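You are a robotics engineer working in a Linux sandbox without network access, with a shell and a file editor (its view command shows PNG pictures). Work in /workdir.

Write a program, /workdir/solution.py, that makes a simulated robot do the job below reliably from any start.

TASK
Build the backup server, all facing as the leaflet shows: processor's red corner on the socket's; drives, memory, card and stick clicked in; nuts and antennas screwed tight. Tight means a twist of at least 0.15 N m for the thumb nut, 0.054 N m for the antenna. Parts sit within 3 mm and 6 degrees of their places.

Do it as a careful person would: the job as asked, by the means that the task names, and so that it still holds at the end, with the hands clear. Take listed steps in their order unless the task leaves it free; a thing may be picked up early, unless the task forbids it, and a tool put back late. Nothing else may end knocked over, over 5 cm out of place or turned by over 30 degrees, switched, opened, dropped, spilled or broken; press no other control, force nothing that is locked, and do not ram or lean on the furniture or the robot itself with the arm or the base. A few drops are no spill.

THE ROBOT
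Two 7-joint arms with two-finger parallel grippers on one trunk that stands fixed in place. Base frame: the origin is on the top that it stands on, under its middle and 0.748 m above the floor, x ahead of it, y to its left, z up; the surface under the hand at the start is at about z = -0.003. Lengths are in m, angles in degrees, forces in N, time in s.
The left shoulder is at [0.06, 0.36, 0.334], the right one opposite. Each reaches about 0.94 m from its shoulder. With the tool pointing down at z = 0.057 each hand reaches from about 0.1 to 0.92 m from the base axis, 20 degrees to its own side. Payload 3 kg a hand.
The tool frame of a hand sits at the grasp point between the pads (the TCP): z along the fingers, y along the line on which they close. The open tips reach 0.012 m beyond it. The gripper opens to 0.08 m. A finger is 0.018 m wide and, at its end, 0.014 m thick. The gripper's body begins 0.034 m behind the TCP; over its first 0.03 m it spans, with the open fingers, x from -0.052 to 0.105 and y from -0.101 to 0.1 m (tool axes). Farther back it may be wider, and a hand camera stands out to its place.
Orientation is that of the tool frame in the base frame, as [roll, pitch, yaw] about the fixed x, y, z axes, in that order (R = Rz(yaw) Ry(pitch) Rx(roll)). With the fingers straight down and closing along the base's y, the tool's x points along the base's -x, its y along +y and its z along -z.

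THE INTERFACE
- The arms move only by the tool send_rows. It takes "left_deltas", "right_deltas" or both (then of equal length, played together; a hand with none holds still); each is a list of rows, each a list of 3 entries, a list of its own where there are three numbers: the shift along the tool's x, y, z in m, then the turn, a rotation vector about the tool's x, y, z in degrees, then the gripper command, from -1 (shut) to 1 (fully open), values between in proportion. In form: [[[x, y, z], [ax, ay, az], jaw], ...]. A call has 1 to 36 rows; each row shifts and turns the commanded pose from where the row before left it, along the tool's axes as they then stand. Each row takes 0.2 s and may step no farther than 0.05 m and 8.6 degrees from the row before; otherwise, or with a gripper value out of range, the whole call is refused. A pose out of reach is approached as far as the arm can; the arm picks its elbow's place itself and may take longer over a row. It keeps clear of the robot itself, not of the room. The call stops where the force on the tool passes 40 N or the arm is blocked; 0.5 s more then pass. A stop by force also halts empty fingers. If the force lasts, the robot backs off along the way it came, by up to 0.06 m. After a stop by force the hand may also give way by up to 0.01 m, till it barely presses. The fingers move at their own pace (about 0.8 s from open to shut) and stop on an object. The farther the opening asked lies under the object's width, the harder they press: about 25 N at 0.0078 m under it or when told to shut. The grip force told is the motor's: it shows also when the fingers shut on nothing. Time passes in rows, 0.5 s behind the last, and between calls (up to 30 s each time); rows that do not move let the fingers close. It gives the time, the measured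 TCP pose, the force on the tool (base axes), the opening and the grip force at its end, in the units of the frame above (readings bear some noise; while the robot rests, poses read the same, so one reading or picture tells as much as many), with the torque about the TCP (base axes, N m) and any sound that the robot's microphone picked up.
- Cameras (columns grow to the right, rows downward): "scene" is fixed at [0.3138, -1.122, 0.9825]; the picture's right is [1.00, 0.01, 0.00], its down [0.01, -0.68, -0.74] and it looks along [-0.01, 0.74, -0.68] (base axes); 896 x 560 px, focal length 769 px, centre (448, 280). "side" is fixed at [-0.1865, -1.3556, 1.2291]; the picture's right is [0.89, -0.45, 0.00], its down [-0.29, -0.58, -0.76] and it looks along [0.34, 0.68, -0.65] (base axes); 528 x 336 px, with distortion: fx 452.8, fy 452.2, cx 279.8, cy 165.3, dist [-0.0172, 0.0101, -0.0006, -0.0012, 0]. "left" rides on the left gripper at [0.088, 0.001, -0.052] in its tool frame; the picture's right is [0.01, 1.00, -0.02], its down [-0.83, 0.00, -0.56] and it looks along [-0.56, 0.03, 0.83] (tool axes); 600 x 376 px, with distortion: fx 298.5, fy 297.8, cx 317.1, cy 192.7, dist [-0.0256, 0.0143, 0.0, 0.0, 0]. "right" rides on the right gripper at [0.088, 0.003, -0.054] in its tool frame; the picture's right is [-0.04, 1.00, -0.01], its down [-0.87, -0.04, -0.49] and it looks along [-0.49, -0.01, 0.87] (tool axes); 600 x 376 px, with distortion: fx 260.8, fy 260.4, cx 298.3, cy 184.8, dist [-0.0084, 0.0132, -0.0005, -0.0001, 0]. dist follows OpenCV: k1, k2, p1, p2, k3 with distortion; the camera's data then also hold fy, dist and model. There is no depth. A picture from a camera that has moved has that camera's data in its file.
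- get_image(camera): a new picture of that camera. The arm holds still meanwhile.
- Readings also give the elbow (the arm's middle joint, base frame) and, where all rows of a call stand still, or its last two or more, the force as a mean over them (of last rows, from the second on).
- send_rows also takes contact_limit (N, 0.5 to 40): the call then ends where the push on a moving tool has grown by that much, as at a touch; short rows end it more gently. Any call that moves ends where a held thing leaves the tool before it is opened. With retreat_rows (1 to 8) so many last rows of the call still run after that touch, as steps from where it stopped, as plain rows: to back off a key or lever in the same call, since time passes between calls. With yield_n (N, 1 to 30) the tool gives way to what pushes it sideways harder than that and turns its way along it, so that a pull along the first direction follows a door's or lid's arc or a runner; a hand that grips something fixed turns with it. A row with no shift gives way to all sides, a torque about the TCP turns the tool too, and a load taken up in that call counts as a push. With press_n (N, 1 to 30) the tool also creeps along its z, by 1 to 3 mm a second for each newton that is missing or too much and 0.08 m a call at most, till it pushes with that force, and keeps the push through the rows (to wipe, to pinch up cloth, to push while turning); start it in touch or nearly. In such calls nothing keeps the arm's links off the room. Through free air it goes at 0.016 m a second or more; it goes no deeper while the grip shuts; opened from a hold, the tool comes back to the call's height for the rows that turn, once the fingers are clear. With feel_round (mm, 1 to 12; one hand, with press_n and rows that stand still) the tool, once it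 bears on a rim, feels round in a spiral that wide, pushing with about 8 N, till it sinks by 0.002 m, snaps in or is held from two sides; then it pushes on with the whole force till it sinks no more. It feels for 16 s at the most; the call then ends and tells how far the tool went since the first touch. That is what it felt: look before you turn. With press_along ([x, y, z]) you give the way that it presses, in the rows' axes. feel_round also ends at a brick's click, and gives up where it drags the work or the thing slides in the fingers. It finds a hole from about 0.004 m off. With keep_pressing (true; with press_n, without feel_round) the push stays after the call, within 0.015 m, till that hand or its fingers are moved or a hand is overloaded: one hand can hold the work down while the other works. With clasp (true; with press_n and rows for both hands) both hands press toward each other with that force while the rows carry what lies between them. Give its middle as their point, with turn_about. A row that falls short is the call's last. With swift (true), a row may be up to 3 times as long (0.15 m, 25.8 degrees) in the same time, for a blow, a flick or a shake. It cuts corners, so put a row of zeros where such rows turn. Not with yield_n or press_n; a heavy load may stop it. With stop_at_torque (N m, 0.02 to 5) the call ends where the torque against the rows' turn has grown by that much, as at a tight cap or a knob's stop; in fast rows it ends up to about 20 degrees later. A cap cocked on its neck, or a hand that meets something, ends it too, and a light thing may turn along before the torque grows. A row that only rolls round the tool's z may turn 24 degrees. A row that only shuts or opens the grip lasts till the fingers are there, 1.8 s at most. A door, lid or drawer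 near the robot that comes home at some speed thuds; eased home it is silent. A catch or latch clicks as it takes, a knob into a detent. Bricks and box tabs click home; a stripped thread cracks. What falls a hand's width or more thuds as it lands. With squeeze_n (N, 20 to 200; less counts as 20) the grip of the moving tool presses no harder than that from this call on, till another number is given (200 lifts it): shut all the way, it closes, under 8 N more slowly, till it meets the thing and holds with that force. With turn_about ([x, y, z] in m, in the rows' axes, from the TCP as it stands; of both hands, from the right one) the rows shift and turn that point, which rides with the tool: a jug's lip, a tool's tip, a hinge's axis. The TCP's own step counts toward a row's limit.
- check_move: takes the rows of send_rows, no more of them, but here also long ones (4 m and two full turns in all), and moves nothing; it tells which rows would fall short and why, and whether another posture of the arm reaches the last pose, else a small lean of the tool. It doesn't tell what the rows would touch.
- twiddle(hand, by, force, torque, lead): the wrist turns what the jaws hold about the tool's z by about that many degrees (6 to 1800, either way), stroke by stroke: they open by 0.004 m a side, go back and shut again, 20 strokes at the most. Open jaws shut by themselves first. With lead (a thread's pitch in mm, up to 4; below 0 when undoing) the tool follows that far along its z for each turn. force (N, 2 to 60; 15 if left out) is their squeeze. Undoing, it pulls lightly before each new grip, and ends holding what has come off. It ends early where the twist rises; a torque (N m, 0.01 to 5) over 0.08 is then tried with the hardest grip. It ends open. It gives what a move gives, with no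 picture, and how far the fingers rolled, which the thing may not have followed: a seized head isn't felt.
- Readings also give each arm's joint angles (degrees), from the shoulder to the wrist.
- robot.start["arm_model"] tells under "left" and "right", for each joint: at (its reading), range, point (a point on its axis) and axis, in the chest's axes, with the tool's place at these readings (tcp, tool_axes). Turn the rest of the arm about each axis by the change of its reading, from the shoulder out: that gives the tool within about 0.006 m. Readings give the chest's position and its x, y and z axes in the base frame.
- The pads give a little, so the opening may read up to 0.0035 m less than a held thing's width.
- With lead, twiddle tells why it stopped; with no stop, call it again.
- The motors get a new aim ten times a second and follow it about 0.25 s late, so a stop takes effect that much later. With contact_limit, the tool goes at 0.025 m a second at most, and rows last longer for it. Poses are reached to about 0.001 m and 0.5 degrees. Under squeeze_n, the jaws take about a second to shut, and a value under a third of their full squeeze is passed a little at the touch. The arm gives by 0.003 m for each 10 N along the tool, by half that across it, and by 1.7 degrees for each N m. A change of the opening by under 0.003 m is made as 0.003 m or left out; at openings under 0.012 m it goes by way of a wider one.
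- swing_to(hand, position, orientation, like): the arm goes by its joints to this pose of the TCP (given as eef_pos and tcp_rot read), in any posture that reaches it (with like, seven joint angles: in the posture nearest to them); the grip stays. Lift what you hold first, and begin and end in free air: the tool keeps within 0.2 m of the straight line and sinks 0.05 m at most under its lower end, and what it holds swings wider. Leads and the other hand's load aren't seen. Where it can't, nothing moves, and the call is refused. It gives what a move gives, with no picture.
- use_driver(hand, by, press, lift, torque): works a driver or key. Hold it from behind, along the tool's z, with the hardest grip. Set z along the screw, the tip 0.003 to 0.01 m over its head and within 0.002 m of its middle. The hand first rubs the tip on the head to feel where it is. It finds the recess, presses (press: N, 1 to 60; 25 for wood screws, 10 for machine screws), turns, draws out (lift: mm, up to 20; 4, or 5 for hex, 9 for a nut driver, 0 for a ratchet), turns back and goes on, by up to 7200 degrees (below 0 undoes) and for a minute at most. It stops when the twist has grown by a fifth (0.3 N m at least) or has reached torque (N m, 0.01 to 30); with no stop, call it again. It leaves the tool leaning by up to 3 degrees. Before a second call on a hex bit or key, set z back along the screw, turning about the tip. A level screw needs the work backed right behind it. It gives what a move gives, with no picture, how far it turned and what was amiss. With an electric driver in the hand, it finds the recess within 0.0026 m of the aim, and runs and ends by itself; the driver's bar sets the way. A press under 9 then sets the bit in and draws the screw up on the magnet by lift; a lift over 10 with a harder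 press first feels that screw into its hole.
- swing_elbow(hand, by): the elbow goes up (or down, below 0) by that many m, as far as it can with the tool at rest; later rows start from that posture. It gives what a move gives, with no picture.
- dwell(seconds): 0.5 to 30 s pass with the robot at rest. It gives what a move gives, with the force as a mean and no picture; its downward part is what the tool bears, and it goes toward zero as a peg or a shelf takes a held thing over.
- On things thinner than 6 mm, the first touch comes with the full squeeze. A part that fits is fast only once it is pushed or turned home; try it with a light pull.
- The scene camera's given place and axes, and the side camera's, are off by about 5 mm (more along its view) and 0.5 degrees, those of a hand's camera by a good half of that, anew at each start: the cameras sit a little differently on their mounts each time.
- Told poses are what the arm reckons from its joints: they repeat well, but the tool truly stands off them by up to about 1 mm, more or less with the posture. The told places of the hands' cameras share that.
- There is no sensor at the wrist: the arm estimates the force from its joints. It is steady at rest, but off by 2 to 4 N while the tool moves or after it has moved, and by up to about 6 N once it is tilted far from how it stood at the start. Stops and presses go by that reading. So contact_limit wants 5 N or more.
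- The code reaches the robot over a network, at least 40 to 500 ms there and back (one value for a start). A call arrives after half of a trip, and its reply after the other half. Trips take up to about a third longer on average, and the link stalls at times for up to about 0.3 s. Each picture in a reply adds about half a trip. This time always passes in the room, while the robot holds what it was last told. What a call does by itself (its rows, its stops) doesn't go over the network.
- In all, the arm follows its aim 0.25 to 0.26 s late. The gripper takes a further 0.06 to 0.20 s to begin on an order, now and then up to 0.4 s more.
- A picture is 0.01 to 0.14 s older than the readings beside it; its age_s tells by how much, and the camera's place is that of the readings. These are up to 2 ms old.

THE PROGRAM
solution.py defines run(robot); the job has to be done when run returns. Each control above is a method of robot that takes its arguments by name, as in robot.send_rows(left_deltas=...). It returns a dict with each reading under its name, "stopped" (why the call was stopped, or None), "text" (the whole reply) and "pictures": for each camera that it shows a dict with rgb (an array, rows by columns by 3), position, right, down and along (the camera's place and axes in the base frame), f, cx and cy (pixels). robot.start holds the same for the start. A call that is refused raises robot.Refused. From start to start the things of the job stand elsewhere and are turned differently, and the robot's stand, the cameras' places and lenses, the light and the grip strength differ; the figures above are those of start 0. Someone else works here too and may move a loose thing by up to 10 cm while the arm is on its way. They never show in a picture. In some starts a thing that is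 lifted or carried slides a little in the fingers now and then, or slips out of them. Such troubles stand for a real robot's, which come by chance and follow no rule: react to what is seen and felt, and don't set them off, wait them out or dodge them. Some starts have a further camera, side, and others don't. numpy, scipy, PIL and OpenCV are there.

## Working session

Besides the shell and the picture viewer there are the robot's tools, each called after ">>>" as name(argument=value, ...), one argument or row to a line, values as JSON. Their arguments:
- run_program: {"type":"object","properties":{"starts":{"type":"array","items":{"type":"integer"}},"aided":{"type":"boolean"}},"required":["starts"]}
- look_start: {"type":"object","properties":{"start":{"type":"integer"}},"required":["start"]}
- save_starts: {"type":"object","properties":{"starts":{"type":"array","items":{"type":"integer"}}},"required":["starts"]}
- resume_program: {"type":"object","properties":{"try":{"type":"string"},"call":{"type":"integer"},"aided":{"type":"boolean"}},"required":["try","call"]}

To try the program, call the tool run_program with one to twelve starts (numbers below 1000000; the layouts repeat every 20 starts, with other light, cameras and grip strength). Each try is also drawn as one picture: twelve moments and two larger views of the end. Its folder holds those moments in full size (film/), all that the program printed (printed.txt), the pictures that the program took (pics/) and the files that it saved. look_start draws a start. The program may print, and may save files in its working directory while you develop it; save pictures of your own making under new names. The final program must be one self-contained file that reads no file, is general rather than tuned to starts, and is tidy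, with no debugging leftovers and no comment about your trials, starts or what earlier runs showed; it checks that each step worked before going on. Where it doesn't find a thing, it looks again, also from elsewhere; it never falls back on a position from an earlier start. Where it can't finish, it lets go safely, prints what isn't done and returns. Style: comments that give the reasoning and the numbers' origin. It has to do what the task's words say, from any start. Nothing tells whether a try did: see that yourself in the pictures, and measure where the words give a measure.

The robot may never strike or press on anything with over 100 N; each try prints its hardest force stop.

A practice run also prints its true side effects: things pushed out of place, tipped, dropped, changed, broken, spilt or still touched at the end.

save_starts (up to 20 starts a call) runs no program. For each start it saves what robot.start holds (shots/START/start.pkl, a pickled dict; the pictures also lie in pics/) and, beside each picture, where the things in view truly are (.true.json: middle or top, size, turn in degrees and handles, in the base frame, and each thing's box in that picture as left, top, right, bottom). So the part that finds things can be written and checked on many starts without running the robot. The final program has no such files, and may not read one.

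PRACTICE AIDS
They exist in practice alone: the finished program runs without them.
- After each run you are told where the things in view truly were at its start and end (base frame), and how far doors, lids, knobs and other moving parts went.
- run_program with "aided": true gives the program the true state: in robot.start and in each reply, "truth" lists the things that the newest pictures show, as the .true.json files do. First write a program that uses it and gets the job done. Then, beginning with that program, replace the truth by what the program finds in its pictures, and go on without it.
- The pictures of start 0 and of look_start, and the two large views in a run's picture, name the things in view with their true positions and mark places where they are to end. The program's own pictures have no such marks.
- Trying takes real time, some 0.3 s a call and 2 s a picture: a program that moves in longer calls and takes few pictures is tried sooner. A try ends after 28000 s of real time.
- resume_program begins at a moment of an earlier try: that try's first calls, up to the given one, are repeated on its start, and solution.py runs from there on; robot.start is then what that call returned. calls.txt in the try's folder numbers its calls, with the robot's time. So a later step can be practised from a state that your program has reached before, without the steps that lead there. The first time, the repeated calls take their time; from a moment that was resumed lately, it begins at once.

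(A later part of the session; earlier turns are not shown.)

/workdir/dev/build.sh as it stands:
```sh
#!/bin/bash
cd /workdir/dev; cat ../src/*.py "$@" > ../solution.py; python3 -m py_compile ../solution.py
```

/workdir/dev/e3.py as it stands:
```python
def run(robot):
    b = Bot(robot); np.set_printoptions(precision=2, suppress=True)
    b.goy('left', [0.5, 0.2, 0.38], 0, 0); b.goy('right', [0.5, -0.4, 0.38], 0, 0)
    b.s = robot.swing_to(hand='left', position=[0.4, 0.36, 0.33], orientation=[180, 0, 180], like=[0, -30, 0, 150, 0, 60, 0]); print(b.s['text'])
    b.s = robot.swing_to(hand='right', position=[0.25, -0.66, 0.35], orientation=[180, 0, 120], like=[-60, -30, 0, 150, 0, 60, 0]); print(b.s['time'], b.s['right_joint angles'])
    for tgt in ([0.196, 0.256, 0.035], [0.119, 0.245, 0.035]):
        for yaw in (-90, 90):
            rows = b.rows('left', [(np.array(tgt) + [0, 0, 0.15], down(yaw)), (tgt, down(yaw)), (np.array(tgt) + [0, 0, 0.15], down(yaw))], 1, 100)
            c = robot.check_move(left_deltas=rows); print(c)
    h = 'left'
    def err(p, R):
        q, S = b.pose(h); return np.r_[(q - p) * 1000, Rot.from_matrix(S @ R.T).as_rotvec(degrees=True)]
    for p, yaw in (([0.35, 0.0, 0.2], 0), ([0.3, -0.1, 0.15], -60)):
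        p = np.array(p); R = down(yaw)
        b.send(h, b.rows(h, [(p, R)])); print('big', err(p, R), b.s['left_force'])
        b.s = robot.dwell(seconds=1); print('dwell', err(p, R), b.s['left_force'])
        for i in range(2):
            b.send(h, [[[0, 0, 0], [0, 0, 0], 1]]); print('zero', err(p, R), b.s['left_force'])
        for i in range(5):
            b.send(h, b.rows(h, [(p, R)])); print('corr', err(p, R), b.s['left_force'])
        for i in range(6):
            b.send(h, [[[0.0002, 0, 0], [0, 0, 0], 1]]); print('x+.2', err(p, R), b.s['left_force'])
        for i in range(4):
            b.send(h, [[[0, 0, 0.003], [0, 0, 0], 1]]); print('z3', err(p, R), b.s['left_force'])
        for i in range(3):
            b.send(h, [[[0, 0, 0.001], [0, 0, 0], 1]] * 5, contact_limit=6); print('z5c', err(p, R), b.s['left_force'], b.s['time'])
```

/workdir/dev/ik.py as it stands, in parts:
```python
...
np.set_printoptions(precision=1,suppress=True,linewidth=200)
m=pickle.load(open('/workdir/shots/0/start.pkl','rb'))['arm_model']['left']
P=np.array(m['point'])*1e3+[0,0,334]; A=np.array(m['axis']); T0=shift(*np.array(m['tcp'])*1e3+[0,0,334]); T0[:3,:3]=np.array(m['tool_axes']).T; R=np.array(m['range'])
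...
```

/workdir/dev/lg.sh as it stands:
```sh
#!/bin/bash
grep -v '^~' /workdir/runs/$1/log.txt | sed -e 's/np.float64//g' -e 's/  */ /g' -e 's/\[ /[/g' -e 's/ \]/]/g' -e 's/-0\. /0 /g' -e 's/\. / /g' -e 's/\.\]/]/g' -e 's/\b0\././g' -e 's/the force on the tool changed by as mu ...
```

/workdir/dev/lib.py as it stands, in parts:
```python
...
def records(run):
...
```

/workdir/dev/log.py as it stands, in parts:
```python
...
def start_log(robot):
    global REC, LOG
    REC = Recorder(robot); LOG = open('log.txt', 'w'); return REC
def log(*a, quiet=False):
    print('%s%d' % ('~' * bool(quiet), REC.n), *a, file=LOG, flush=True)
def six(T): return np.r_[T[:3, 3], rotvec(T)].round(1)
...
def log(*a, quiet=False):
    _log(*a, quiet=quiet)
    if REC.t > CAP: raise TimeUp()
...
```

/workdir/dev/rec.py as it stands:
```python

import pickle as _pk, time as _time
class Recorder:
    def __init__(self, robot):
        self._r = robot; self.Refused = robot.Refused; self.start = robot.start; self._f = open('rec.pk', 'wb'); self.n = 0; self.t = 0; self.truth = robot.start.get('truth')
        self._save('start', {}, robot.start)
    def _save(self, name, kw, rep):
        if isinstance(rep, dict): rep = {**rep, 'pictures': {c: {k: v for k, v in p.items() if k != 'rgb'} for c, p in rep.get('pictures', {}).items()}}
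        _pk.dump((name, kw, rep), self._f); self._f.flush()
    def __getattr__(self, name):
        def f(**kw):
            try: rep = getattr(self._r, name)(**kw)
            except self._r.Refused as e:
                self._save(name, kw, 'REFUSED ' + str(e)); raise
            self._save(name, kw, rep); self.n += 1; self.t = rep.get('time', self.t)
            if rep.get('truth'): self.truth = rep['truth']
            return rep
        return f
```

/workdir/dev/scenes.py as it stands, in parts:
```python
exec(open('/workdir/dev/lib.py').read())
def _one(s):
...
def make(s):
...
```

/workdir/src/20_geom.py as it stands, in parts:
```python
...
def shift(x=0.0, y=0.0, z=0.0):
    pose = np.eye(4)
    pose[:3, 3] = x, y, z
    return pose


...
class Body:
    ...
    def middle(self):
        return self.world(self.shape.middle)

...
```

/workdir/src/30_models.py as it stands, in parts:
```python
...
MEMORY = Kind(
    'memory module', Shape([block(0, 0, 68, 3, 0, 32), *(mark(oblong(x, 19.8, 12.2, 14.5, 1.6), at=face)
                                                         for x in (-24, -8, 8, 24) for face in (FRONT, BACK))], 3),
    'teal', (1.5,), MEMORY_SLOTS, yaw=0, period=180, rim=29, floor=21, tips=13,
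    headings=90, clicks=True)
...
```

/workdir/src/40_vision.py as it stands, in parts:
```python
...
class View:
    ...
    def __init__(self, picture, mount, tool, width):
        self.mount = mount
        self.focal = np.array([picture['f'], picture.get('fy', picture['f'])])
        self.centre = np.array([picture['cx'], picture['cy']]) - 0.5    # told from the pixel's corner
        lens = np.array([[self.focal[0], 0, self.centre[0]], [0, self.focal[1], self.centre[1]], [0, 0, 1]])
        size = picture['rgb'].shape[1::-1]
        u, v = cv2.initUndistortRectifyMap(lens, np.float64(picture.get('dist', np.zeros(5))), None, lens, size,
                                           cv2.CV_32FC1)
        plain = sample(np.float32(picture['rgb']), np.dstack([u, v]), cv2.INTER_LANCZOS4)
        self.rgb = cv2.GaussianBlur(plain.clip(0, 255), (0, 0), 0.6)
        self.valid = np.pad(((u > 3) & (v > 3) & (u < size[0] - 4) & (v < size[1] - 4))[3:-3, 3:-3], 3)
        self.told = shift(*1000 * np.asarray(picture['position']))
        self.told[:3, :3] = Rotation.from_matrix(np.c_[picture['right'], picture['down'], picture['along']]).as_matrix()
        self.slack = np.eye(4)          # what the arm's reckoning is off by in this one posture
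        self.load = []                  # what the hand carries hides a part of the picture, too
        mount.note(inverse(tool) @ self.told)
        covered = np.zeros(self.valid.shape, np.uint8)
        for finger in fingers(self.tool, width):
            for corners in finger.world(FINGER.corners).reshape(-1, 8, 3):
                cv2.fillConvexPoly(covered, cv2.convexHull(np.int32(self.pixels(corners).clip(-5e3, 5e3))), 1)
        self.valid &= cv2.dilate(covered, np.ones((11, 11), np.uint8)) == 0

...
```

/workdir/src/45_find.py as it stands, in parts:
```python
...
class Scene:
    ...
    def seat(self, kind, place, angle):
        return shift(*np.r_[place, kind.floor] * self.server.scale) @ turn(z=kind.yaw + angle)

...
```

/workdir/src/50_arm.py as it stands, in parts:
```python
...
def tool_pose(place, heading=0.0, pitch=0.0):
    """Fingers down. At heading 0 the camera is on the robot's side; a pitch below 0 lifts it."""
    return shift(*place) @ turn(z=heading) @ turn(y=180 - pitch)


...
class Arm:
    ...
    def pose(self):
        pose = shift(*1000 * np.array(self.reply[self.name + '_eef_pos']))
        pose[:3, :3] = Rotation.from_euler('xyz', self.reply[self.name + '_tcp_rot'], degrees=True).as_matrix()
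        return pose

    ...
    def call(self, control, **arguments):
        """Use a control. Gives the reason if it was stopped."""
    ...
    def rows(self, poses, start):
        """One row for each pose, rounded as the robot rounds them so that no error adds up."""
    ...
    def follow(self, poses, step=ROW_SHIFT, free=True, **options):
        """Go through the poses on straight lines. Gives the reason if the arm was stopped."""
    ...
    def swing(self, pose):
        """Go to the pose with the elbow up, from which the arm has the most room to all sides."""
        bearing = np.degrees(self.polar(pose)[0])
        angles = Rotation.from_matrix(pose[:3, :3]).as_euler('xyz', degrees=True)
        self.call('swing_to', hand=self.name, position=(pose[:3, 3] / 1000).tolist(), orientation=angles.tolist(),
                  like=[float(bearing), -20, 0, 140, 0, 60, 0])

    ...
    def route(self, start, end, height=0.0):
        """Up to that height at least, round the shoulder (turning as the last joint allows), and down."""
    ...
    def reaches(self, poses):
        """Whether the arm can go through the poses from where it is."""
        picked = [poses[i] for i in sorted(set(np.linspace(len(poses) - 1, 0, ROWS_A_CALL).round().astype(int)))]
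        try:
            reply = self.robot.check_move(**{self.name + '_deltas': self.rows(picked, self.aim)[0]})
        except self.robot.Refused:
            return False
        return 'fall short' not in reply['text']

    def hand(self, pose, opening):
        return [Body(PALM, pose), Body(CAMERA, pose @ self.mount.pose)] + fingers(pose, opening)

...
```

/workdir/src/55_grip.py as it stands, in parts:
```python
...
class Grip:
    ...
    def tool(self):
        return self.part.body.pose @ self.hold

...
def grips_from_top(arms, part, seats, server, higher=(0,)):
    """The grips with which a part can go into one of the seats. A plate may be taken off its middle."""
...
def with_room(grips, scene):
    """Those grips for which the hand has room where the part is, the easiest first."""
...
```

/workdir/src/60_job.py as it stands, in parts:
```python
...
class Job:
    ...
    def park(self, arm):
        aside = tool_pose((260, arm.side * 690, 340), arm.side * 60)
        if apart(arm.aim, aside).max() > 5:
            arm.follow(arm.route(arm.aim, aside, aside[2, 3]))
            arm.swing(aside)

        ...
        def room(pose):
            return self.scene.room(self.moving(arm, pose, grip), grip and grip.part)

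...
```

>>> run_program(
  starts=[1,5,6,8,9,11,12,16,19],
  aided=true,
)

```text
start 1: the program ran to its end; ended at 164 s after 133 calls; force stops 0; side effects: none; picture: runs/018_start1/film.png
truly, at the start (base frame, m): backup server middle [0.399, -0.067, 0.041], turned 92.0 degrees; coin cell middle [0.251, 0.221, 0.018], turned -16.0 degrees; processor middle [0.296, 0.174, 0.019], turned 174.0 degrees; heat sink middle [0.367, 0.308, 0.022], turned -94.0 degrees; cooling fan middle [0.459, 0.302, 0.013], turned -94.0 degrees; hard drive middle [0.229, -0.301, 0.059], turned 1.0 degrees; hard drive middle [0.281, -0.301, 0.059], turned 1.0 degrees; hard drive middle [0.354, -0.3, 0.059], turned 175.0 degrees; hard drive middle [0.4, -0.277, 0.059], turned 6.0 degrees; memory module middle [0.222, 0.318, 0.024], turned 85.0 degrees; memory module middle [0.278, 0.335, 0.024], turned 86.0 degrees; network card middle [0.234, -0.43, 0.032], turned -179.0 degrees; boot stick middle [0.321, -0.436, 0.034], turned 101.0 degrees; thumb nut middle [0.436, 0.178, 0.016], turned 83.0 degrees; antenna middle [0.456, -0.333, 0.059], turned 55.0 degrees; thumb nut middle [0.429, 0.135, 0.016], turned 164.0 degrees
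truly, at the end (base frame, m): backup server middle [0.399, -0.067, 0.041], turned 92.0 degrees; coin cell middle [0.251, 0.221, 0.018], turned -16.0 degrees; processor middle [0.296, 0.174, 0.019], turned 174.0 degrees; heat sink middle [0.367, 0.308, 0.022], turned -94.0 degrees; cooling fan middle [0.459, 0.302, 0.013], turned -94.0 degrees; hard drive middle [0.229, -0.301, 0.059], turned 1.0 degrees; hard drive middle [0.281, -0.301, 0.059], turned 1.0 degrees; hard drive middle [0.354, -0.3, 0.059], turned 175.0 degrees; hard drive middle [0.4, -0.277, 0.059], turned 6.0 degrees; memory module middle [0.222, 0.318, 0.024], turned 85.0 degrees; memory module middle [0.278, 0.335, 0.024], turned 86.0 degrees; network card middle [0.234, -0.43, 0.032], turned -179.0 degrees; boot stick middle [0.321, -0.436, 0.034], turned 101.0 degrees; thumb nut middle [0.436, 0.178, 0.016], turned 83.0 degrees; antenna middle [0.456, -0.333, 0.059], turned 55.0 degrees; thumb nut middle [0.429, 0.135, 0.016], turned 164.0 degrees
The server is built.

start 5: the program ran to its end; ended at 153 s after 139 calls; force stops 0; side effects: none; picture: runs/018_start5/film.png
truly, at the start (base frame, m): backup server middle [0.335, -0.009, 0.028], turned 175.0 degrees; processor middle [0.307, 0.156, 0.009], turned -165.0 degrees; heat sink middle [0.384, 0.274, 0.011], turned -97.0 degrees; cooling fan middle [0.468, 0.265, 0.003], turned -97.0 degrees; hard drive middle [0.217, -0.336, 0.044], turned -4.0 degrees; hard drive middle [0.263, -0.339, 0.044], turned -4.0 degrees; hard drive middle [0.31, -0.342, 0.044], turned -4.0 degrees; hard drive middle [0.356, -0.345, 0.044], turned -4.0 degrees; memory module middle [0.25, 0.308, 0.013], turned 83.0 degrees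; memory module middle [0.296, 0.299, 0.013], turned 92.0 degrees; network card middle [0.212, -0.452, 0.02], turned 176.0 degrees; boot stick middle [0.295, -0.439, 0.022], turned 76.0 degrees; thumb nut middle [0.362, 0.143, 0.005], turned 144.0 degrees; antenna middle [0.446, -0.349, 0.044], turned 127.0 degrees; thumb nut middle [0.385, 0.109, 0.005], turned -51.0 degrees; antenna middle [0.42, -0.442, 0.044], turned 176.0 degrees
truly, at the end (base frame, m): backup server middle [0.335, -0.009, 0.028], turned 175.0 degrees; coin cell middle [0.266, 0.206, 0.007], turned -15.0 degrees; processor middle [0.307, 0.156, 0.009], turned -165.0 degrees; heat sink middle [0.384, 0.274, 0.011], turned -97.0 degrees; cooling fan middle [0.468, 0.265, 0.003], turned -97.0 degrees; hard drive middle [0.217, -0.336, 0.044], turned -4.0 degrees; hard drive middle [0.263, -0.339, 0.044], turned -4.0 degrees; hard drive middle [0.31, -0.342, 0.044], turned -4.0 degrees; hard drive middle [0.356, -0.345, 0.044], turned -4.0 degrees; memory module middle [0.25, 0.308, 0.013], turned 83.0 degrees; memory module middle [0.296, 0.299, 0.013], turned 92.0 degrees; network card middle [0.212, -0.452, 0.02], turned 176.0 degrees; boot stick middle [0.295, -0.439, 0.022], turned 76.0 degrees; thumb nut middle [0.362, 0.143, 0.005], turned 144.0 degrees; antenna middle [0.446, -0.349, 0.044], turned 127.0 degrees; thumb nut middle [0.385, 0.109, 0.005], turned -51.0 degrees
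The server is built.

start 6: the program ran to its end; ended at 172 s after 137 calls; force stops 0; side effects: none; picture: runs/018_start6/film.png
truly, at the start (base frame, m): backup server middle [0.297, 0.07, 0.04], turned 152.0 degrees; coin cell middle [0.235, 0.314, 0.017], turned -14.0 degrees; processor middle [0.31, 0.268, 0.018], turned -11.0 degrees; heat sink middle [0.391, 0.401, 0.021], turned -95.0 degrees; cooling fan middle [0.483, 0.393, 0.012], turned -95.0 degrees; hard drive middle [0.22, -0.206, 0.058], turned -2.0 degrees; hard drive middle [0.254, -0.209, 0.058], turned -5.0 degrees; hard drive middle [0.288, -0.21, 0.058], turned -6.0 degrees; hard drive middle [0.378, -0.204, 0.058], turned -6.0 degrees; memory module middle [0.259, 0.418, 0.023], turned 85.0 degrees; memory module middle [0.291, 0.418, 0.023], turned 87.0 degrees; network card middle [0.194, -0.332, 0.031], turned 175.0 degrees; boot stick middle [0.25, -0.337, 0.033], turned 82.0 degrees; thumb nut middle [0.35, 0.224, 0.015], turned -136.0 degrees; antenna middle [0.431, -0.235, 0.058], turned -85.0 degrees; thumb nut middle [0.44, 0.226, 0.015], turned 21.0 degrees
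truly, at the end (base frame, m): backup server middle [0.297, 0.07, 0.04], turned 152.0 degrees; coin cell middle [0.235, 0.314, 0.017], turned -14.0 degrees; processor middle [0.31, 0.268, 0.018], turned -11.0 degrees; heat sink middle [0.391, 0.401, 0.021], turned -95.0 degrees; cooling fan middle [0.483, 0.393, 0.012], turned -95.0 degrees; hard drive middle [0.22, -0.206, 0.058], turned -2.0 degrees; hard drive middle [0.254, -0.209, 0.058], turned -5.0 degrees; hard drive middle [0.288, -0.21, 0.058], turned -6.0 degrees; hard drive middle [0.378, -0.204, 0.058], turned -6.0 degrees; memory module middle [0.259, 0.418, 0.023], turned 85.0 degrees; memory module middle [0.291, 0.418, 0.023], turned 87.0 degrees; network card middle [0.194, -0.332, 0.031], turned 175.0 degrees; boot stick middle [0.25, -0.337, 0.033], turned 82.0 degrees; thumb nut middle [0.35, 0.224, 0.015], turned -136.0 degrees; antenna middle [0.431, -0.235, 0.058], turned -85.0 degrees; thumb nut middle [0.44, 0.226, 0.015], turned 21.0 degrees
The server is built.

start 8: the program ran to its end; ended at 157 s after 248 calls; force stops 0; side effects: none; picture: runs/018_start8/film.png
truly, at the start (base frame, m): backup server middle [0.305, -0.149, 0.039], turned 178.0 degrees; coin cell middle [0.237, 0.131, 0.016], turned -14.0 degrees; processor middle [0.288, 0.094, 0.017], turned -5.0 degrees; heat sink middle [0.363, 0.229, 0.02], turned -92.0 degrees; cooling fan middle [0.457, 0.226, 0.011], turned -92.0 degrees; hard drive middle [0.253, -0.388, 0.057], turned 1.0 degrees; hard drive middle [0.289, -0.394, 0.057], turned 0.0 degrees; hard drive middle [0.357, -0.385, 0.057], turned 1.0 degrees; hard drive middle [0.409, -0.384, 0.057], turned 1.0 degrees; memory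 module middle [0.209, 0.238, 0.022], turned 73.0 degrees; memory module middle [0.28, 0.237, 0.022], turned -92.0 degrees; network card middle [0.27, -0.514, 0.03], turned -172.0 degrees; boot stick middle [0.326, -0.499, 0.032], turned 96.0 degrees; thumb nut middle [0.345, 0.107, 0.014], turned -53.0 degrees; antenna middle [0.485, -0.419, 0.057], turned -2.0 degrees; thumb nut middle [0.449, 0.066, 0.014], turned -34.0 degrees
truly, at the end (base frame, m): backup server middle [0.305, -0.149, 0.039], turned 178.0 degrees; coin cell middle [0.237, 0.131, 0.016], turned -14.0 degrees; processor middle [0.288, 0.094, 0.017], turned -5.0 degrees; heat sink middle [0.363, 0.229, 0.02], turned -92.0 degrees; cooling fan middle [0.457, 0.226, 0.011], turned -92.0 degrees; hard drive middle [0.253, -0.388, 0.057], turned 1.0 degrees; hard drive middle [0.289, -0.394, 0.057], turned 0.0 degrees; hard drive middle [0.357, -0.385, 0.057], turned 1.0 degrees; hard drive middle [0.409, -0.384, 0.057], turned 1.0 degrees; memory module middle [0.209, 0.238, 0.022], turned 73.0 degrees; memory module middle [0.28, 0.237, 0.022], turned -92.0 degrees; network card middle [0.27, -0.514, 0.03], turned -172.0 degrees; boot stick middle [0.326, -0.499, 0.032], turned 96.0 degrees; thumb nut middle [0.345, 0.107, 0.014], turned -53.0 degrees; antenna middle [0.485, -0.419, 0.057], turned -2.0 degrees; thumb nut middle [0.449, 0.066, 0.014], turned -34.0 degrees
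The server is built.

start 9: the program ran to its end; ended at 172 s after 139 calls; force stops 0; side effects: none; picture: runs/018_start9/film.png
truly, at the start (base frame, m): backup server middle [0.26, 0.057, 0.036], turned 13.0 degrees; coin cell middle [0.265, 0.309, 0.013], turned -7.0 degrees; processor middle [0.332, 0.26, 0.015], turned -179.0 degrees; heat sink middle [0.41, 0.391, 0.017], turned -97.0 degrees; cooling fan middle [0.502, 0.38, 0.009], turned -97.0 degrees; hard drive middle [0.207, -0.196, 0.055], turned -6.0 degrees; hard drive middle [0.244, -0.19, 0.055], turned -7.0 degrees; hard drive middle [0.331, -0.209, 0.055], turned -8.0 degrees; hard drive middle [0.362, -0.213, 0.055], turned -6.0 degrees; memory module middle [0.283, 0.391, 0.019], turned 84.0 degrees; memory module middle [0.347, 0.396, 0.019], turned 99.0 degrees; network card middle [0.196, -0.324, 0.028], turned 174.0 degrees; boot stick middle [0.245, -0.321, 0.03], turned 99.0 degrees; thumb nut middle [0.454, 0.243, 0.011], turned -92.0 degrees; antenna middle [0.419, -0.246, 0.055], turned 29.0 degrees; thumb nut middle [0.483, 0.197, 0.011], turned -178.0 degrees
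truly, at the end (base frame, m): backup server middle [0.26, 0.057, 0.036], turned 13.0 degrees; coin cell middle [0.265, 0.309, 0.013], turned -7.0 degrees; processor middle [0.332, 0.26, 0.015], turned -179.0 degrees; heat sink middle [0.41, 0.391, 0.017], turned -97.0 degrees; cooling fan middle [0.502, 0.38, 0.009], turned -97.0 degrees; hard drive middle [0.207, -0.196, 0.055], turned -6.0 degrees; hard drive middle [0.244, -0.19, 0.055], turned -7.0 degrees; hard drive middle [0.331, -0.209, 0.055], turned -8.0 degrees; hard drive middle [0.362, -0.213, 0.055], turned -6.0 degrees; memory module middle [0.283, 0.391, 0.019], turned 84.0 degrees; memory module middle [0.347, 0.396, 0.019], turned 99.0 degrees; network card middle [0.196, -0.324, 0.028], turned 174.0 degrees; boot stick middle [0.245, -0.321, 0.03], turned 99.0 degrees; thumb nut middle [0.454, 0.243, 0.011], turned -92.0 degrees; antenna middle [0.419, -0.246, 0.055], turned 29.0 degrees; thumb nut middle [0.483, 0.197, 0.011], turned -178.0 degrees
The server is built.

start 11: the program ran to its end; ended at 172 s after 137 calls; force stops 0; side effects: none; picture: runs/018_start11/film.png
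truly, at the start (base frame, m): backup server middle [0.279, -0.097, 0.033], turned -26.0 degrees; processor middle [0.221, 0.136, 0.014], turned -163.0 degrees; heat sink middle [0.262, 0.269, 0.016], turned -80.0 degrees; cooling fan middle [0.345, 0.283, 0.008], turned -80.0 degrees; hard drive middle [0.203, -0.362, 0.049], turned 3.0 degrees; hard drive middle [0.244, -0.362, 0.049], turned 7.0 degrees; hard drive middle [0.317, -0.35, 0.049], turned 6.0 degrees; hard drive middle [0.384, -0.341, 0.049], turned 10.0 degrees; memory module middle [0.119, 0.245, 0.018], turned 88.0 degrees; memory module middle [0.198, 0.261, 0.018], turned 103.0 degrees; network card middle [0.24, -0.476, 0.025], turned -174.0 degrees; boot stick middle [0.314, -0.457, 0.027], turned -84.0 degrees; thumb nut middle [0.28, 0.148, 0.01], turned -75.0 degrees; antenna middle [0.418, -0.359, 0.049], turned 155.0 degrees; thumb nut middle [0.291, 0.109, 0.01], turned 148.0 degrees; antenna middle [0.443, -0.431, 0.049], turned -174.0 degrees
truly, at the end (base frame, m): backup server middle [0.279, -0.097, 0.033], turned -26.0 degrees; coin cell middle [0.158, 0.16, 0.012], turned 11.0 degrees; processor middle [0.221, 0.136, 0.014], turned -163.0 degrees; heat sink middle [0.262, 0.269, 0.016], turned -80.0 degrees; cooling fan middle [0.345, 0.283, 0.008], turned -80.0 degrees; hard drive middle [0.203, -0.362, 0.049], turned 3.0 degrees; hard drive middle [0.244, -0.362, 0.049], turned 7.0 degrees; hard drive middle [0.317, -0.35, 0.049], turned 6.0 degrees; hard drive middle [0.384, -0.341, 0.049], turned 10.0 degrees; memory module middle [0.119, 0.245, 0.018], turned 88.0 degrees; memory module middle [0.198, 0.261, 0.018], turned 103.0 degrees; network card middle [0.24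, -0.476, 0.025], turned -174.0 degrees; boot stick middle [0.314, -0.457, 0.027], turned -84.0 degrees; thumb nut middle [0.28, 0.148, 0.01], turned -75.0 degrees; antenna middle [0.418, -0.359, 0.049], turned 155.0 degrees; thumb nut middle [0.291, 0.109, 0.01], turned 148.0 degrees
The server is built.

start 12: the program ran to its end; ended at 160 s after 133 calls; force stops 0; side effects: none; picture: runs/018_start12/film.png
truly, at the start (base frame, m): backup server middle [0.325, 0.099, 0.041], turned 18.0 degrees; coin cell middle [0.248, 0.42, 0.018], turned -9.0 degrees; processor middle [0.313, 0.35, 0.02], turned 179.0 degrees; heat sink middle [0.404, 0.478, 0.022], turned -98.0 degrees; cooling fan middle [0.496, 0.465, 0.014], turned -98.0 degrees; hard drive middle [0.215, -0.127, 0.06], turned -6.0 degrees; hard drive middle [0.266, -0.133, 0.06], turned -6.0 degrees; hard drive middle [0.317, -0.138, 0.06], turned -6.0 degrees; hard drive middle [0.344, -0.149, 0.06], turned 0.0 degrees; memory module middle [0.252, 0.505, 0.024], turned 77.0 degrees; memory module middle [0.31, 0.5, 0.024], turned 93.0 degrees; network card middle [0.203, -0.255, 0.033], turned 174.0 degrees; boot stick middle [0.259, -0.27, 0.035], turned -88.0 degrees; thumb nut middle [0.379, 0.304, 0.016], turned 99.0 degrees; antenna middle [0.426, -0.171, 0.06], turned 165.0 degrees; thumb nut middle [0.485, 0.3, 0.016], turned -20.0 degrees
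truly, at the end (base frame, m): backup server middle [0.325, 0.099, 0.041], turned 18.0 degrees; coin cell middle [0.248, 0.42, 0.018], turned -9.0 degrees; processor middle [0.313, 0.35, 0.02], turned 179.0 degrees; heat sink middle [0.404, 0.478, 0.022], turned -98.0 degrees; cooling fan middle [0.496, 0.465, 0.014], turned -98.0 degrees; hard drive middle [0.215, -0.127, 0.06], turned -6.0 degrees; hard drive middle [0.266, -0.133, 0.06], turned -6.0 degrees; hard drive middle [0.317, -0.138, 0.06], turned -6.0 degrees; hard drive middle [0.344, -0.149, 0.06], turned 0.0 degrees; memory module middle [0.252, 0.505, 0.024], turned 77.0 degrees; memory module middle [0.31, 0.5, 0.024], turned 93.0 degrees; network card middle [0.203, -0.255, 0.033], turned 174.0 degrees; boot stick middle [0.259, -0.27, 0.035], turned -88.0 degrees; thumb nut middle [0.379, 0.304, 0.016], turned 99.0 degrees; antenna middle [0.426, -0.171, 0.06], turned 165.0 degrees; thumb nut middle [0.485, 0.3, 0.016], turned -20.0 degrees
The server is built.

start 16: the program ran to its end; ended at 181 s after 136 calls; force stops 0; side effects: none; picture: runs/018_start16/film.png
truly, at the start (base frame, m): backup server middle [0.268, -0.037, 0.03], turned -11.0 degrees; coin cell middle [0.286, 0.222, 0.009], turned -173.0 degrees; processor middle [0.325, 0.184, 0.01], turned -5.0 degrees; heat sink middle [0.398, 0.308, 0.012], turned -95.0 degrees; cooling fan middle [0.483, 0.301, 0.005], turned -95.0 degrees; hard drive middle [0.224, -0.301, 0.047], turned -5.0 degrees; hard drive middle [0.272, -0.304, 0.047], turned -5.0 degrees; hard drive middle [0.301, -0.299, 0.047], turned -7.0 degrees; hard drive middle [0.352, -0.293, 0.047], turned -2.0 degrees; memory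 module middle [0.258, 0.333, 0.014], turned 72.0 degrees; memory module middle [0.343, 0.312, 0.014], turned 82.0 degrees; network card middle [0.218, -0.42, 0.022], turned 175.0 degrees; boot stick middle [0.305, -0.421, 0.024], turned 90.0 degrees; thumb nut middle [0.39, 0.147, 0.007], turned -104.0 degrees; antenna middle [0.415, -0.329, 0.047], turned -77.0 degrees; thumb nut middle [0.501, 0.172, 0.007], turned 66.0 degrees
truly, at the end (base frame, m): backup server middle [0.268, -0.037, 0.03], turned -11.0 degrees; coin cell middle [0.286, 0.222, 0.009], turned -173.0 degrees; processor middle [0.325, 0.184, 0.01], turned -5.0 degrees; heat sink middle [0.398, 0.308, 0.012], turned -95.0 degrees; cooling fan middle [0.483, 0.301, 0.005], turned -95.0 degrees; hard drive middle [0.224, -0.301, 0.047], turned -5.0 degrees; hard drive middle [0.272, -0.304, 0.047], turned -5.0 degrees; hard drive middle [0.301, -0.299, 0.047], turned -7.0 degrees; hard drive middle [0.352, -0.293, 0.047], turned -2.0 degrees; memory module middle [0.258, 0.333, 0.014], turned 72.0 degrees; memory module middle [0.343, 0.312, 0.014], turned 82.0 degrees; network card middle [0.218, -0.42, 0.022], turned 175.0 degrees; boot stick middle [0.305, -0.421, 0.024], turned 90.0 degrees; thumb nut middle [0.39, 0.147, 0.007], turned -104.0 degrees; antenna middle [0.415, -0.329, 0.047], turned -77.0 degrees; thumb nut middle [0.501, 0.172, 0.007], turned 66.0 degrees
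The server is built.

start 19: the program ran to its end; ended at 148 s after 138 calls; force stops 0; side effects: none; picture: runs/018_start19/film.png
truly, at the start (base frame, m): backup server middle [0.312, -0.113, 0.035], turned -68.0 degrees; coin cell middle [0.243, 0.174, 0.013], turned -10.0 degrees; processor middle [0.324, 0.142, 0.015], turned 5.0 degrees; heat sink middle [0.386, 0.275, 0.017], turned -88.0 degrees; cooling fan middle [0.474, 0.279, 0.009], turned -88.0 degrees; hard drive middle [0.265, -0.356, 0.052], turned -5.0 degrees; hard drive middle [0.333, -0.347, 0.052], turned 2.0 degrees; hard drive middle [0.382, -0.345, 0.052], turned 2.0 degrees; hard drive middle [0.431, -0.343, 0.052], turned 2.0 degrees; memory module middle [0.246, 0.267, 0.019], turned 99.0 degrees; memory module middle [0.292, 0.26, 0.019], turned 93.0 degrees; network card middle [0.292, -0.471, 0.027], turned -178.0 degrees; boot stick middle [0.363, -0.45, 0.029], turned -97.0 degrees; thumb nut middle [0.544, 0.149, 0.005], turned -96.0 degrees; antenna middle [0.519, -0.329, 0.052], turned -63.0 degrees; thumb nut middle [0.498, 0.118, 0.011], turned 179.0 degrees
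truly, at the end (base frame, m): backup server middle [0.312, -0.113, 0.035], turned -68.0 degrees; coin cell middle [0.243, 0.174, 0.013], turned -10.0 degrees; processor middle [0.324, 0.142, 0.015], turned 5.0 degrees; heat sink middle [0.386, 0.275, 0.017], turned -88.0 degrees; cooling fan middle [0.474, 0.279, 0.009], turned -88.0 degrees; hard drive middle [0.265, -0.356, 0.052], turned -5.0 degrees; hard drive middle [0.333, -0.347, 0.052], turned 2.0 degrees; hard drive middle [0.382, -0.345, 0.052], turned 2.0 degrees; hard drive middle [0.431, -0.343, 0.052], turned 2.0 degrees; memory module middle [0.246, 0.267, 0.019], turned 99.0 degrees; memory module middle [0.292, 0.26, 0.019], turned 93.0 degrees; network card middle [0.292, -0.471, 0.027], turned -178.0 degrees; boot stick middle [0.363, -0.45, 0.029], turned -97.0 degrees; thumb nut middle [0.544, 0.149, 0.005], turned -96.0 degrees; antenna middle [0.519, -0.329, 0.052], turned -63.0 degrees; thumb nut middle [0.498, 0.118, 0.011], turned 179.0 degrees
The server is built.
```

```bash
cd /workdir && cat /tmp/near.txt | cut -c1-150; for s in 1 5 6 8 9 11 12 16 19; do echo "-- $s"; dev/lg.sh 018_start$s | grep -v option | grep -v '^[0-9]* server\|END' | cut -d' ' -f2- | sed 's/PLAN //' | cut -c1-110; done
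```

```text
processor 6 max [0.8 0.3 0.6 0.3 0.  0.6] rms [0.4  0.21 0.38 0.18] minscore 0.64
memory module 7 max [0.7 1.  0.6 0.7 0.  0.6] rms [0.5  0.7  0.38 0.35] minscore 0.59
network card 5 max [0.7 2.  1.  0.8 3.  0.5] rms [0.49 1.25 0.57 0.43] minscore 0.54
coin cell 5 max [1.  0.9 1.  4.1 0.  0.3] rms [0.54 0.54 0.57 2.44] minscore 0.42
heat sink 6 max [0.8 1.2 0.6 0.3 0.  1.6] rms [0.36 0.69 0.39 0.17] minscore 0.67
cooling fan 6 max [0.6 0.6 0.6 0.4 0.  1.8] rms [0.36 0.32 0.39 0.29] minscore 0.55
thumb nut 3 max [0.7 0.7 0.6 2.4 0.  1. ] rms [0.48 0.51 0.39 1.99] minscore 0.41
antenna 3 max [0.5 0.5 0.3 2.  0.  0.5] rms [0.44 0.44 0.18 1.62] minscore 0.47
boot stick 3 max [1.2 0.3 0.6 4.6 0.  0.8] rms [0.72 0.24 0.35 2.67] minscore 0.38
hard drive 5 max [0.9 0.4 0.6 0.3 0.  0.8] rms [0.65 0.25 0.33 0.21] minscore 0.65
-- 1
memory module [222 318] (110, (6.6)) l w70 lean40 along0 calls 2 
network card [234 -430] (187, (12.8)) r w5 lean50 along0 calls 2 
-- 5
network card [212 -453] (274, (9.1)) r w5 lean50 along0 calls 2 
coin cell [266 206] (71, (21.3)) r w3 lean20 along0 calls 2 
antenna [446 -349] (105, (25.9)) r w8 lean0 along0 calls 2 r338
boot stick [296 -439] (116, (6.3)) r w7 lean60 along0 calls 2 
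hard drive [217 -336] (125, (10.2)) r w65 lean40 along0 calls 6 
-- 6
FAIL network card [194 -333] no hand gets at it 0
coin cell [235 314] (116, (20.0)) r w20 lean30 along0 calls 3 
FAIL boot stick [250 -337] no hand gets at it 7
-- 8
network card [267 -514] (192, (12.9)) r w5 lean10 along0 calls 2 
antenna [484 -418] (142, (9.6)) r w9 lean30 along0 calls 2 r321
antenna [489 -486] (161, (12.6)) r w10 lean45 along0 calls 2 r333
FAIL antenna [181 -216] no hand gets at it 22
FAIL antenna [181 -216] no hand gets at it 20
hard drive [252 -387] (373, (8.0)) r w73 lean30 along0 calls 48 
hard drive [288 -394] (377, (28.7)) r w73 lean10 along0 calls 15 
hard drive [357 -385] (134, (12.8)) r w10 lean10 along0 calls 10 
hard drive [409 -384] (134, (51.9)) r w10 lean10 along0 calls 8 
-- 9
found hard drive .37 0 (array([.76, .37]), array([206.7, -196.2, 2.7, 0 , 0 , 83.8]), '[.2 -.3 .6]')
found network card .39 0 (array([.61, .39]), array([196.5, -325.3, 3.7, 0 , 0 , -96.5]), '[-1.3 .7 -.5] y1 t1'
FAIL network card [195 -325] no hand gets at it 0
coin cell [264 308] (83, (8.7)) r w3 lean20 along0 calls 2 
FAIL boot stick [244 -321] no hand gets at it 10
-- 11
found network card .43 0 (array([.28, .44]), array([240.4, -476.4, 2.6, 0 , 0 , -84.5]), '[-.5 .8 -0] y0 t1')
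pick (148, (.8)) left w 3 lean 45 [-30 0 24.8 166.3 0 68.9]
memory module [118 244] (148, (.8)) l w3 lean45 along-30 calls 3 HANDOVER 
network card [239 -477] (104, (22.3)) r w5 lean40 along0 calls 2 
coin cell [158 160] (99, (21.4)) r w18 lean20 along0 calls 2 
heat sink [262 268] (82, (18.0)) r w45 lean10 along0 calls 2 
boot stick [314 -458] (80, (13.1)) r w7 lean30 along0 calls 2 
hard drive [203 -363] (180, (7.8)) r w65 lean40 along0 calls 5 
-- 12
found network card .44 0 (array([.32, .44]), array([204.2, -255.9, 8.4, 0 , 0 , -96.7]), '[-.8 0 -.2] y1 t1')
network card [203 -256] (143, (6.2)) l w5 lean30 along0 calls 2 
coin cell [247 421] (155, (21.1)) l w21 lean30 along0 calls 2 
boot stick [259 -270] (124, (22.7)) l w7 lean20 along0 calls 2 
-- 16
network card [217 -420] (292, (10.1)) r w5 lean50 along8 calls 3 
boot stick [305 -421] (106, (20.8)) r w7 lean50 along0 calls 2 
hard drive [224 -301] (71, (4.9)) l w67 lean20 along0 calls 4 
-- 19
found thumb nut .32 0 (array([.58, .36]), array([547.2, 158.8, 5.5, 89.9, -3.7, -3.7]), '[-2.4 -.5 2.2] y0 t90
network card [292 -471] (86, (21.9)) r w5 lean30 along0 calls 2 
pick (12, (5.1)) left w 16 lean 0 [0 2.8 7.8 0 127.3 -127.3]
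thumb nut [547 151] (12, (5.1)) l w15 lean0 along0 calls 1 HANDOVER 
boot stick [363 -449] (90, (30.3)) r w7 lean40 along0 calls 2 
hard drive [265 -355] (88, (8.6)) r w68 lean30 along0 calls 6 
```

```bash
cd /workdir && cat dev/ik.py | head -50; python3 - <<'EOF'
exec(open('/workdir/dev/lib.py').read())
import collections,re
R=records('/workdir/runs/018_start8')
C=collections.Counter()
for n,k,rep in R:
    if n=='check_move' and isinstance(rep,dict): C[re.sub(r'[-\d.]+','N',re.sub(r'\[[^\]]*\]','[]',rep['text']))[:420]]+=1
for k,v in C.most_common(5): print(v,k)
m=R[0][2]['arm_model']['right']; print({k:np.round(v,3).tolist() for k,v in m.items() if k in('range',)})
print([r[2]['left_joint angles'] for r in R if r[0]=='swing_to'][:1],[r[2]['right_joint angles'] for r in R if r[0]=='swing_to'][1:2])
EOF
```

```text
import pickle
for f in ['../src/10_head.py', '../src/20_geom.py','../src/40_vision.py','../src/50_arm.py']: exec(open(f).read())
from scipy.optimize import least_squares
np.set_printoptions(precision=1,suppress=True,linewidth=200)
m=pickle.load(open('/workdir/shots/0/start.pkl','rb'))['arm_model']['left']
P=np.array(m['point'])*1e3+[0,0,334]; A=np.array(m['axis']); T0=shift(*np.array(m['tcp'])*1e3+[0,0,334]); T0[:3,:3]=np.array(m['tool_axes']).T; R=np.array(m['range'])
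def fk(q):
    T=np.eye(4)
    for p,a,d in zip(P,A,q-np.array(m['at'])): T=T@shift(*p)@turn(*a*d)@shift(*-p)
    return T@T0
def ik(T):
    best=None
    for q0 in ([0,-20,0,160,0,60,0],[60,-50,-40,165,60,60,0],[-60,-50,40,165,-60,60,0],[90,80,-90,165,60,60,0],[0,-80,0,165,0,90,0]):
        def f(q): e=inverse(T)@fk(q); return np.r_[e[:3,3],5*rotvec(e),1e-3*(q-q0)]
        s=least_squares(f,q0,bounds=(R[:,0]+1,R[:,1]-1),max_nfev=40)
        if s.cost<.1: return s.x
if __name__=='__main__':
  for z in (30,60,110,180,250):
    for r in range(120,330,20):
        q=ik(tool_pose((60+r,360,z)))
        if q is not None:
            print(z,r,q)
            if abs(q[0])<5: break
69 every row is in reach
30 left hand would fall short: row N (row N: the arm would meet the other arm; short by N m and N degrees; no clear posture reaches the last pose from here; it does with the tool turned by [] degrees about the base axes)
23 left hand would fall short: row N, N (row N: the arm would meet the other arm; short by N m and N degrees; no clear posture reaches the last pose from here; it does with the tool turned by [] degrees about the base axes)
19 left hand would fall short: row N, N, N (row N: the arm would meet the other arm; short by N m and N degrees; no clear posture reaches the last pose from here; it does with the tool turned by [] degrees about the base axes)
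15 left hand would fall short: row N (row N: the arm would meet the robot's body; short by N m and N degrees; no clear posture reaches the last pose from here; it does with the tool turned by [] degrees about the base axes)
{'range': [[-164.0, 164.0], [-99.0, 99.0], [-164.0, 164.0], [6.0, 174.0], [-164.0, 164.0], [-33.0, 179.0], [-209.0, 119.0]]}
[[31.7, 5.9, 4.2, 109.9, -0.5, 64.2, 36.1]] [[-57.7, -29.1, -0.9, 146.5, -0.8, 62.6, 1.9]]
```

```bash
cd /workdir && cat > dev/e10.py <<'EOF'

import re
def run(robot):
    robot = start_log(robot); job = Job(robot); L, R = job.arms
    for arm in job.arms: arm.follow([shift(z=max(340 - arm.aim[2, 3], 0)) @ arm.aim])
    job.park(L); job.park(R)
    def at(b, r, z): return np.r_[R.shoulder[:2] + r * np.array([np.cos(np.radians(b)), np.sin(np.radians(b))]), z]
    for z in (45, 125):
        for h in (0, 90, 180, 270):
            out = []
            for r in range(130, 300, 20):
                way = R.route(R.aim, tool_pose(at(10, r, z), 10 + h), 200)
                t = robot.check_move(right_deltas=R.rows(way[::-1][::3][::-1], R.aim)[0])['text']
                out.append('ok' if 'every row' in t else '-' if 'no clear posture' in t or 'no posture' in t else 'P'); last = t if out[-1] == 'P' else None
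                if last and not hasattr(run, 's'): run.s = 1; log(last)
            log('own', z, h, *out)
    L.follow(L.route(L.aim, tool_pose((380, 0, 340), -45), 340))
    aside = tool_pose((260, -690, 340), -60)
    for q1 in (-58, 0, 30, 55):
        R.call('swing_to', hand='right', position=(aside[:3, 3] / 1000).tolist(), orientation=Rotation.from_matrix(aside[:3, :3]).as_euler('xyz', degrees=True).tolist(), like=[q1, -20, -59 - q1, 140, 0, 60, 0])
        log('right', R.reply['right_joint angles'], R.reply['right_elbow'], R.reply['stopped'])
        for z, h in ((45, 180), (125, 180), (45, 90), (125, 90)):
            out = []
            for b in (-15, 10, 30, 50, 75):
                rs = range(330, 80, -10); tools = [tool_pose(at(b, r, z), b + h) for r in rs]
                way = L.route(L.aim, tools[0], 200)[::-1][::5][::-1][-10:]
                t = robot.check_move(left_deltas=L.rows(way + tools, L.aim)[0])
                bad = t.get('left hand would fall short'); m = re.match(r'row ([\d, to-]+)\((.*)', str(bad))
                if not hasattr(run, 't'): run.t = 1; log(bad)
                nums = [int(x) - len(way) - 1 for x in re.findall(r'\d+', m[1])] if m else []
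                good = [rs[i] for i in range(len(rs)) if i not in nums and i < max(nums, default=99)]
                out.append('%s%s' % (min(good, default=0), 'a' if 'other arm' in str(bad) else 'b' if 'body' in str(bad) else '?'))
            log('far', z, h, *out)
EOF
dev/build.sh rec.py log.py e10.py
```

```text
(no output)
```

>>> run_program(
  starts=[6],
  aided=true,
)

```text
start 6: the program ran to its end; ended at 65 s after 165 calls; force stops 0; side effects: none; picture: runs/019_start6/film.png
truly, at the start (base frame, m): backup server middle [0.297, 0.07, 0.04], turned 152.0 degrees; coin cell middle [0.235, 0.314, 0.017], turned -14.0 degrees; processor middle [0.31, 0.268, 0.018], turned -11.0 degrees; heat sink middle [0.391, 0.401, 0.021], turned -95.0 degrees; cooling fan middle [0.483, 0.393, 0.012], turned -95.0 degrees; hard drive middle [0.22, -0.206, 0.058], turned -2.0 degrees; hard drive middle [0.254, -0.209, 0.058], turned -5.0 degrees; hard drive middle [0.288, -0.21, 0.058], turned -6.0 degrees; hard drive middle [0.378, -0.204, 0.058], turned -6.0 degrees; memory module middle [0.259, 0.418, 0.023], turned 85.0 degrees; memory module middle [0.291, 0.418, 0.023], turned 87.0 degrees; network card middle [0.194, -0.332, 0.031], turned 175.0 degrees; boot stick middle [0.25, -0.337, 0.033], turned 82.0 degrees; thumb nut middle [0.35, 0.224, 0.015], turned -136.0 degrees; antenna middle [0.431, -0.235, 0.058], turned -85.0 degrees; thumb nut middle [0.44, 0.226, 0.015], turned 21.0 degrees
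truly, at the end (base frame, m): backup server middle [0.297, 0.07, 0.04], turned 152.0 degrees; coin cell middle [0.235, 0.314, 0.017], turned -14.0 degrees; processor middle [0.31, 0.268, 0.018], turned -11.0 degrees; heat sink middle [0.391, 0.401, 0.021], turned -95.0 degrees; cooling fan middle [0.483, 0.393, 0.012], turned -95.0 degrees; hard drive middle [0.22, -0.206, 0.058], turned -2.0 degrees; hard drive middle [0.254, -0.209, 0.058], turned -5.0 degrees; hard drive middle [0.288, -0.21, 0.058], turned -6.0 degrees; hard drive middle [0.378, -0.204, 0.058], turned -6.0 degrees; memory module middle [0.259, 0.418, 0.023], turned 85.0 degrees; memory module middle [0.291, 0.418, 0.023], turned 87.0 degrees; network card middle [0.194, -0.332, 0.031], turned 175.0 degrees; boot stick middle [0.25, -0.337, 0.033], turned 82.0 degrees; thumb nut middle [0.35, 0.224, 0.015], turned -136.0 degrees; antenna middle [0.431, -0.235, 0.058], turned -85.0 degrees; thumb nut middle [0.44, 0.226, 0.015], turned 21.0 degrees
```

```bash
cd /workdir && cut -c1-420 runs/019_start6/log.txt
```

```text
14 right hand would fall short: row 6 (row 6: the arm would meet the robot's body; short by 0.036 m and 8.0 degrees; another posture of the arm reaches the last pose)
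17 own 45 0 - - - - - P ok ok ok
26 own 45 90 - - - - P P ok ok ok
35 own 45 180 - - P P P P P P ok
44 own 45 270 - - - - P P ok ok ok
53 own 125 0 - - - P P P P ok ok
62 own 125 90 - - - P P P P ok ok
71 own 125 180 - P P P P P P P ok
80 own 125 270 - - - P P P P ok ok
82 right [-57.6, -29.2, -1.1, 146.6, -0.5, 62.3, 1.9] [0.0151, -0.2908, 0.6501] None
83 row 5, 6, 7, 8, 9, 10, 11, 12, 13, 14, 15, 16, 17, 18, 19, 20, 21, 22, 23, 24, 25, 26, 27, 28, 29, 30 (row 5: the arm is stretched; short by 0.108 m and 14.0 degrees; no clear posture reaches the last pose from here)
87 far 45 180 0? 170a 180a 180a 160b
92 far 125 180 0? 210a 200a 200a 170a
97 far 45 90 0? 210b 210b 210b 210b
102 far 125 90 0? 220a 200a 200a 170a
103 right [-18.0, -36.6, -36.6, 145.6, -22.8, 66.7, 20.6] [-0.084, -0.3651, 0.6271] None
108 far 45 180 170? 160b 160b 170a 180a
113 far 125 180 0? 190a 160a 180a 200a
118 far 45 90 200? 220a 210a 210b 210b
123 far 125 90 0? 190a 170a 180a 200a
124 right [-1.7, -46.2, -49.1, 144.3, -34.8, 73.2, 31.0] [-0.1321, -0.4171, 0.592] None
129 far 45 180 170? 160b 160b 160b 180b
134 far 125 180 210? 150a 140a 160a 190a
139 far 45 90 200? 210b 210b 210b 210b
144 far 125 90 200? 170a 170a 180b 190a
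145 right [12.9, -61.5, -57.0, 142.4, -47.8, 84.8, 42.2] [-0.1741, -0.485, 0.5241] None
150 far 45 180 160? 160b 170a 160b 160b
155 far 125 180 180? 140a 130a 130a 170a
160 far 45 90 210? 210b 210b 210b 210b
165 far 125 90 180? 170a 170a 180a 170a
```

```bash
cd /workdir
cat > /tmp/t.py <<'EOF'
exec(open('/workdir/dev/scenes.py').read())
job=make(11); sc=job.scene
part=min([p for p in sc.parts if p.kind is MEMORY],key=lambda p:p.body.middle[0]); print(six(part.body.pose),six(sc.server.pose),sc.server.scale)
for place in MEMORY.places:
    seats=[sc.seat(MEMORY,place,a) for a in (0,180)]; n=0
    for g in with_room(grips_from_top(job.arms,part,seats,sc.server),sc):
        h=g.hand(sc.server.pose@g.seat,g.width+5)
        print(g.note,g.arm.name,round(g.width),g.tool[:3,2].round(1),round(g.hold[0,3]),[round(float(sc.room([x],part)),1) for x in h]); n+=1
        if n>7: break
EOF
python3 /tmp/t.py | sed 's/np.float64//'; python3 - <<'EOF'
import cv2,numpy as np
ims=[cv2.resize(cv2.imread('/workdir/shots/%d/pics/000_scene.png'%s),None,fx=.4,fy=.4,interpolation=cv2.INTER_AREA) for s in (0,3,6,9,11,17)]
cv2.imwrite('/workdir/v/a.png',np.vstack([np.hstack(ims[:3]),np.hstack(ims[3:])]))
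EOF
```

```text
[119. 245.   3.   0.   0.  88.] [279.3 -96.9  -5.2  -0.    0.  -25.5] 0.9334587549592245
(179, (5.1)) right 3 [ 0.   0.6 -0.8] -16 [-0.2, 30.1, 4.4, 4.4]
(181, (5.1)) right 3 [ 0.   0.6 -0.8] -16 [-0.2, 60.8, 4.4, 4.4]
(182, (7.8)) right 3 [ 0.   0.3 -0.9] 0 [0.0, 6.4, 4.7, 4.7]
(199, (7.8)) right 3 [ 0.   0.3 -0.9] -8 [-2.4, 6.6, 3.9, 3.9]
(214, (7.8)) right 3 [ 0.   0.3 -0.9] 0 [0.0, 19.3, 4.7, 4.7]
(216, (7.8)) right 3 [ 0.   0.3 -0.9] -16 [0.3, 6.3, 4.7, 4.7]
(233, (7.8)) right 3 [ 0.   0.3 -0.9] -8 [-2.4, 19.3, 3.9, 3.9]
(252, (7.8)) right 3 [ 0.   0.3 -0.9] -16 [0.3, 19.3, 4.7, 4.7]
(178, (5.1)) right 3 [ 0.   0.6 -0.8] -16 [-0.2, 35.7, 4.4, 4.4]
(181, (5.1)) right 3 [ 0.   0.6 -0.8] -16 [-0.2, 59.0, 4.4, 4.4]
(182, (7.8)) right 3 [ 0.   0.3 -0.9] 0 [0.0, -2.9, 4.7, 4.7]
(198, (7.8)) right 3 [ 0.   0.3 -0.9] -8 [-2.4, -2.9, 3.9, 3.9]
(215, (7.8)) right 3 [ 0.   0.3 -0.9] 0 [0.0, 19.3, 4.7, 4.7]
(215, (7.8)) right 3 [ 0.   0.3 -0.9] -16 [0.3, -2.9, 4.7, 4.7]
(234, (7.8)) right 3 [ 0.   0.3 -0.9] -8 [-2.4, 19.3, 3.9, 3.9]
(252, (5.4)) right 3 [ 0.   0.2 -1. ] -8 [0.6, 12.1, 4.7, 4.7]
```

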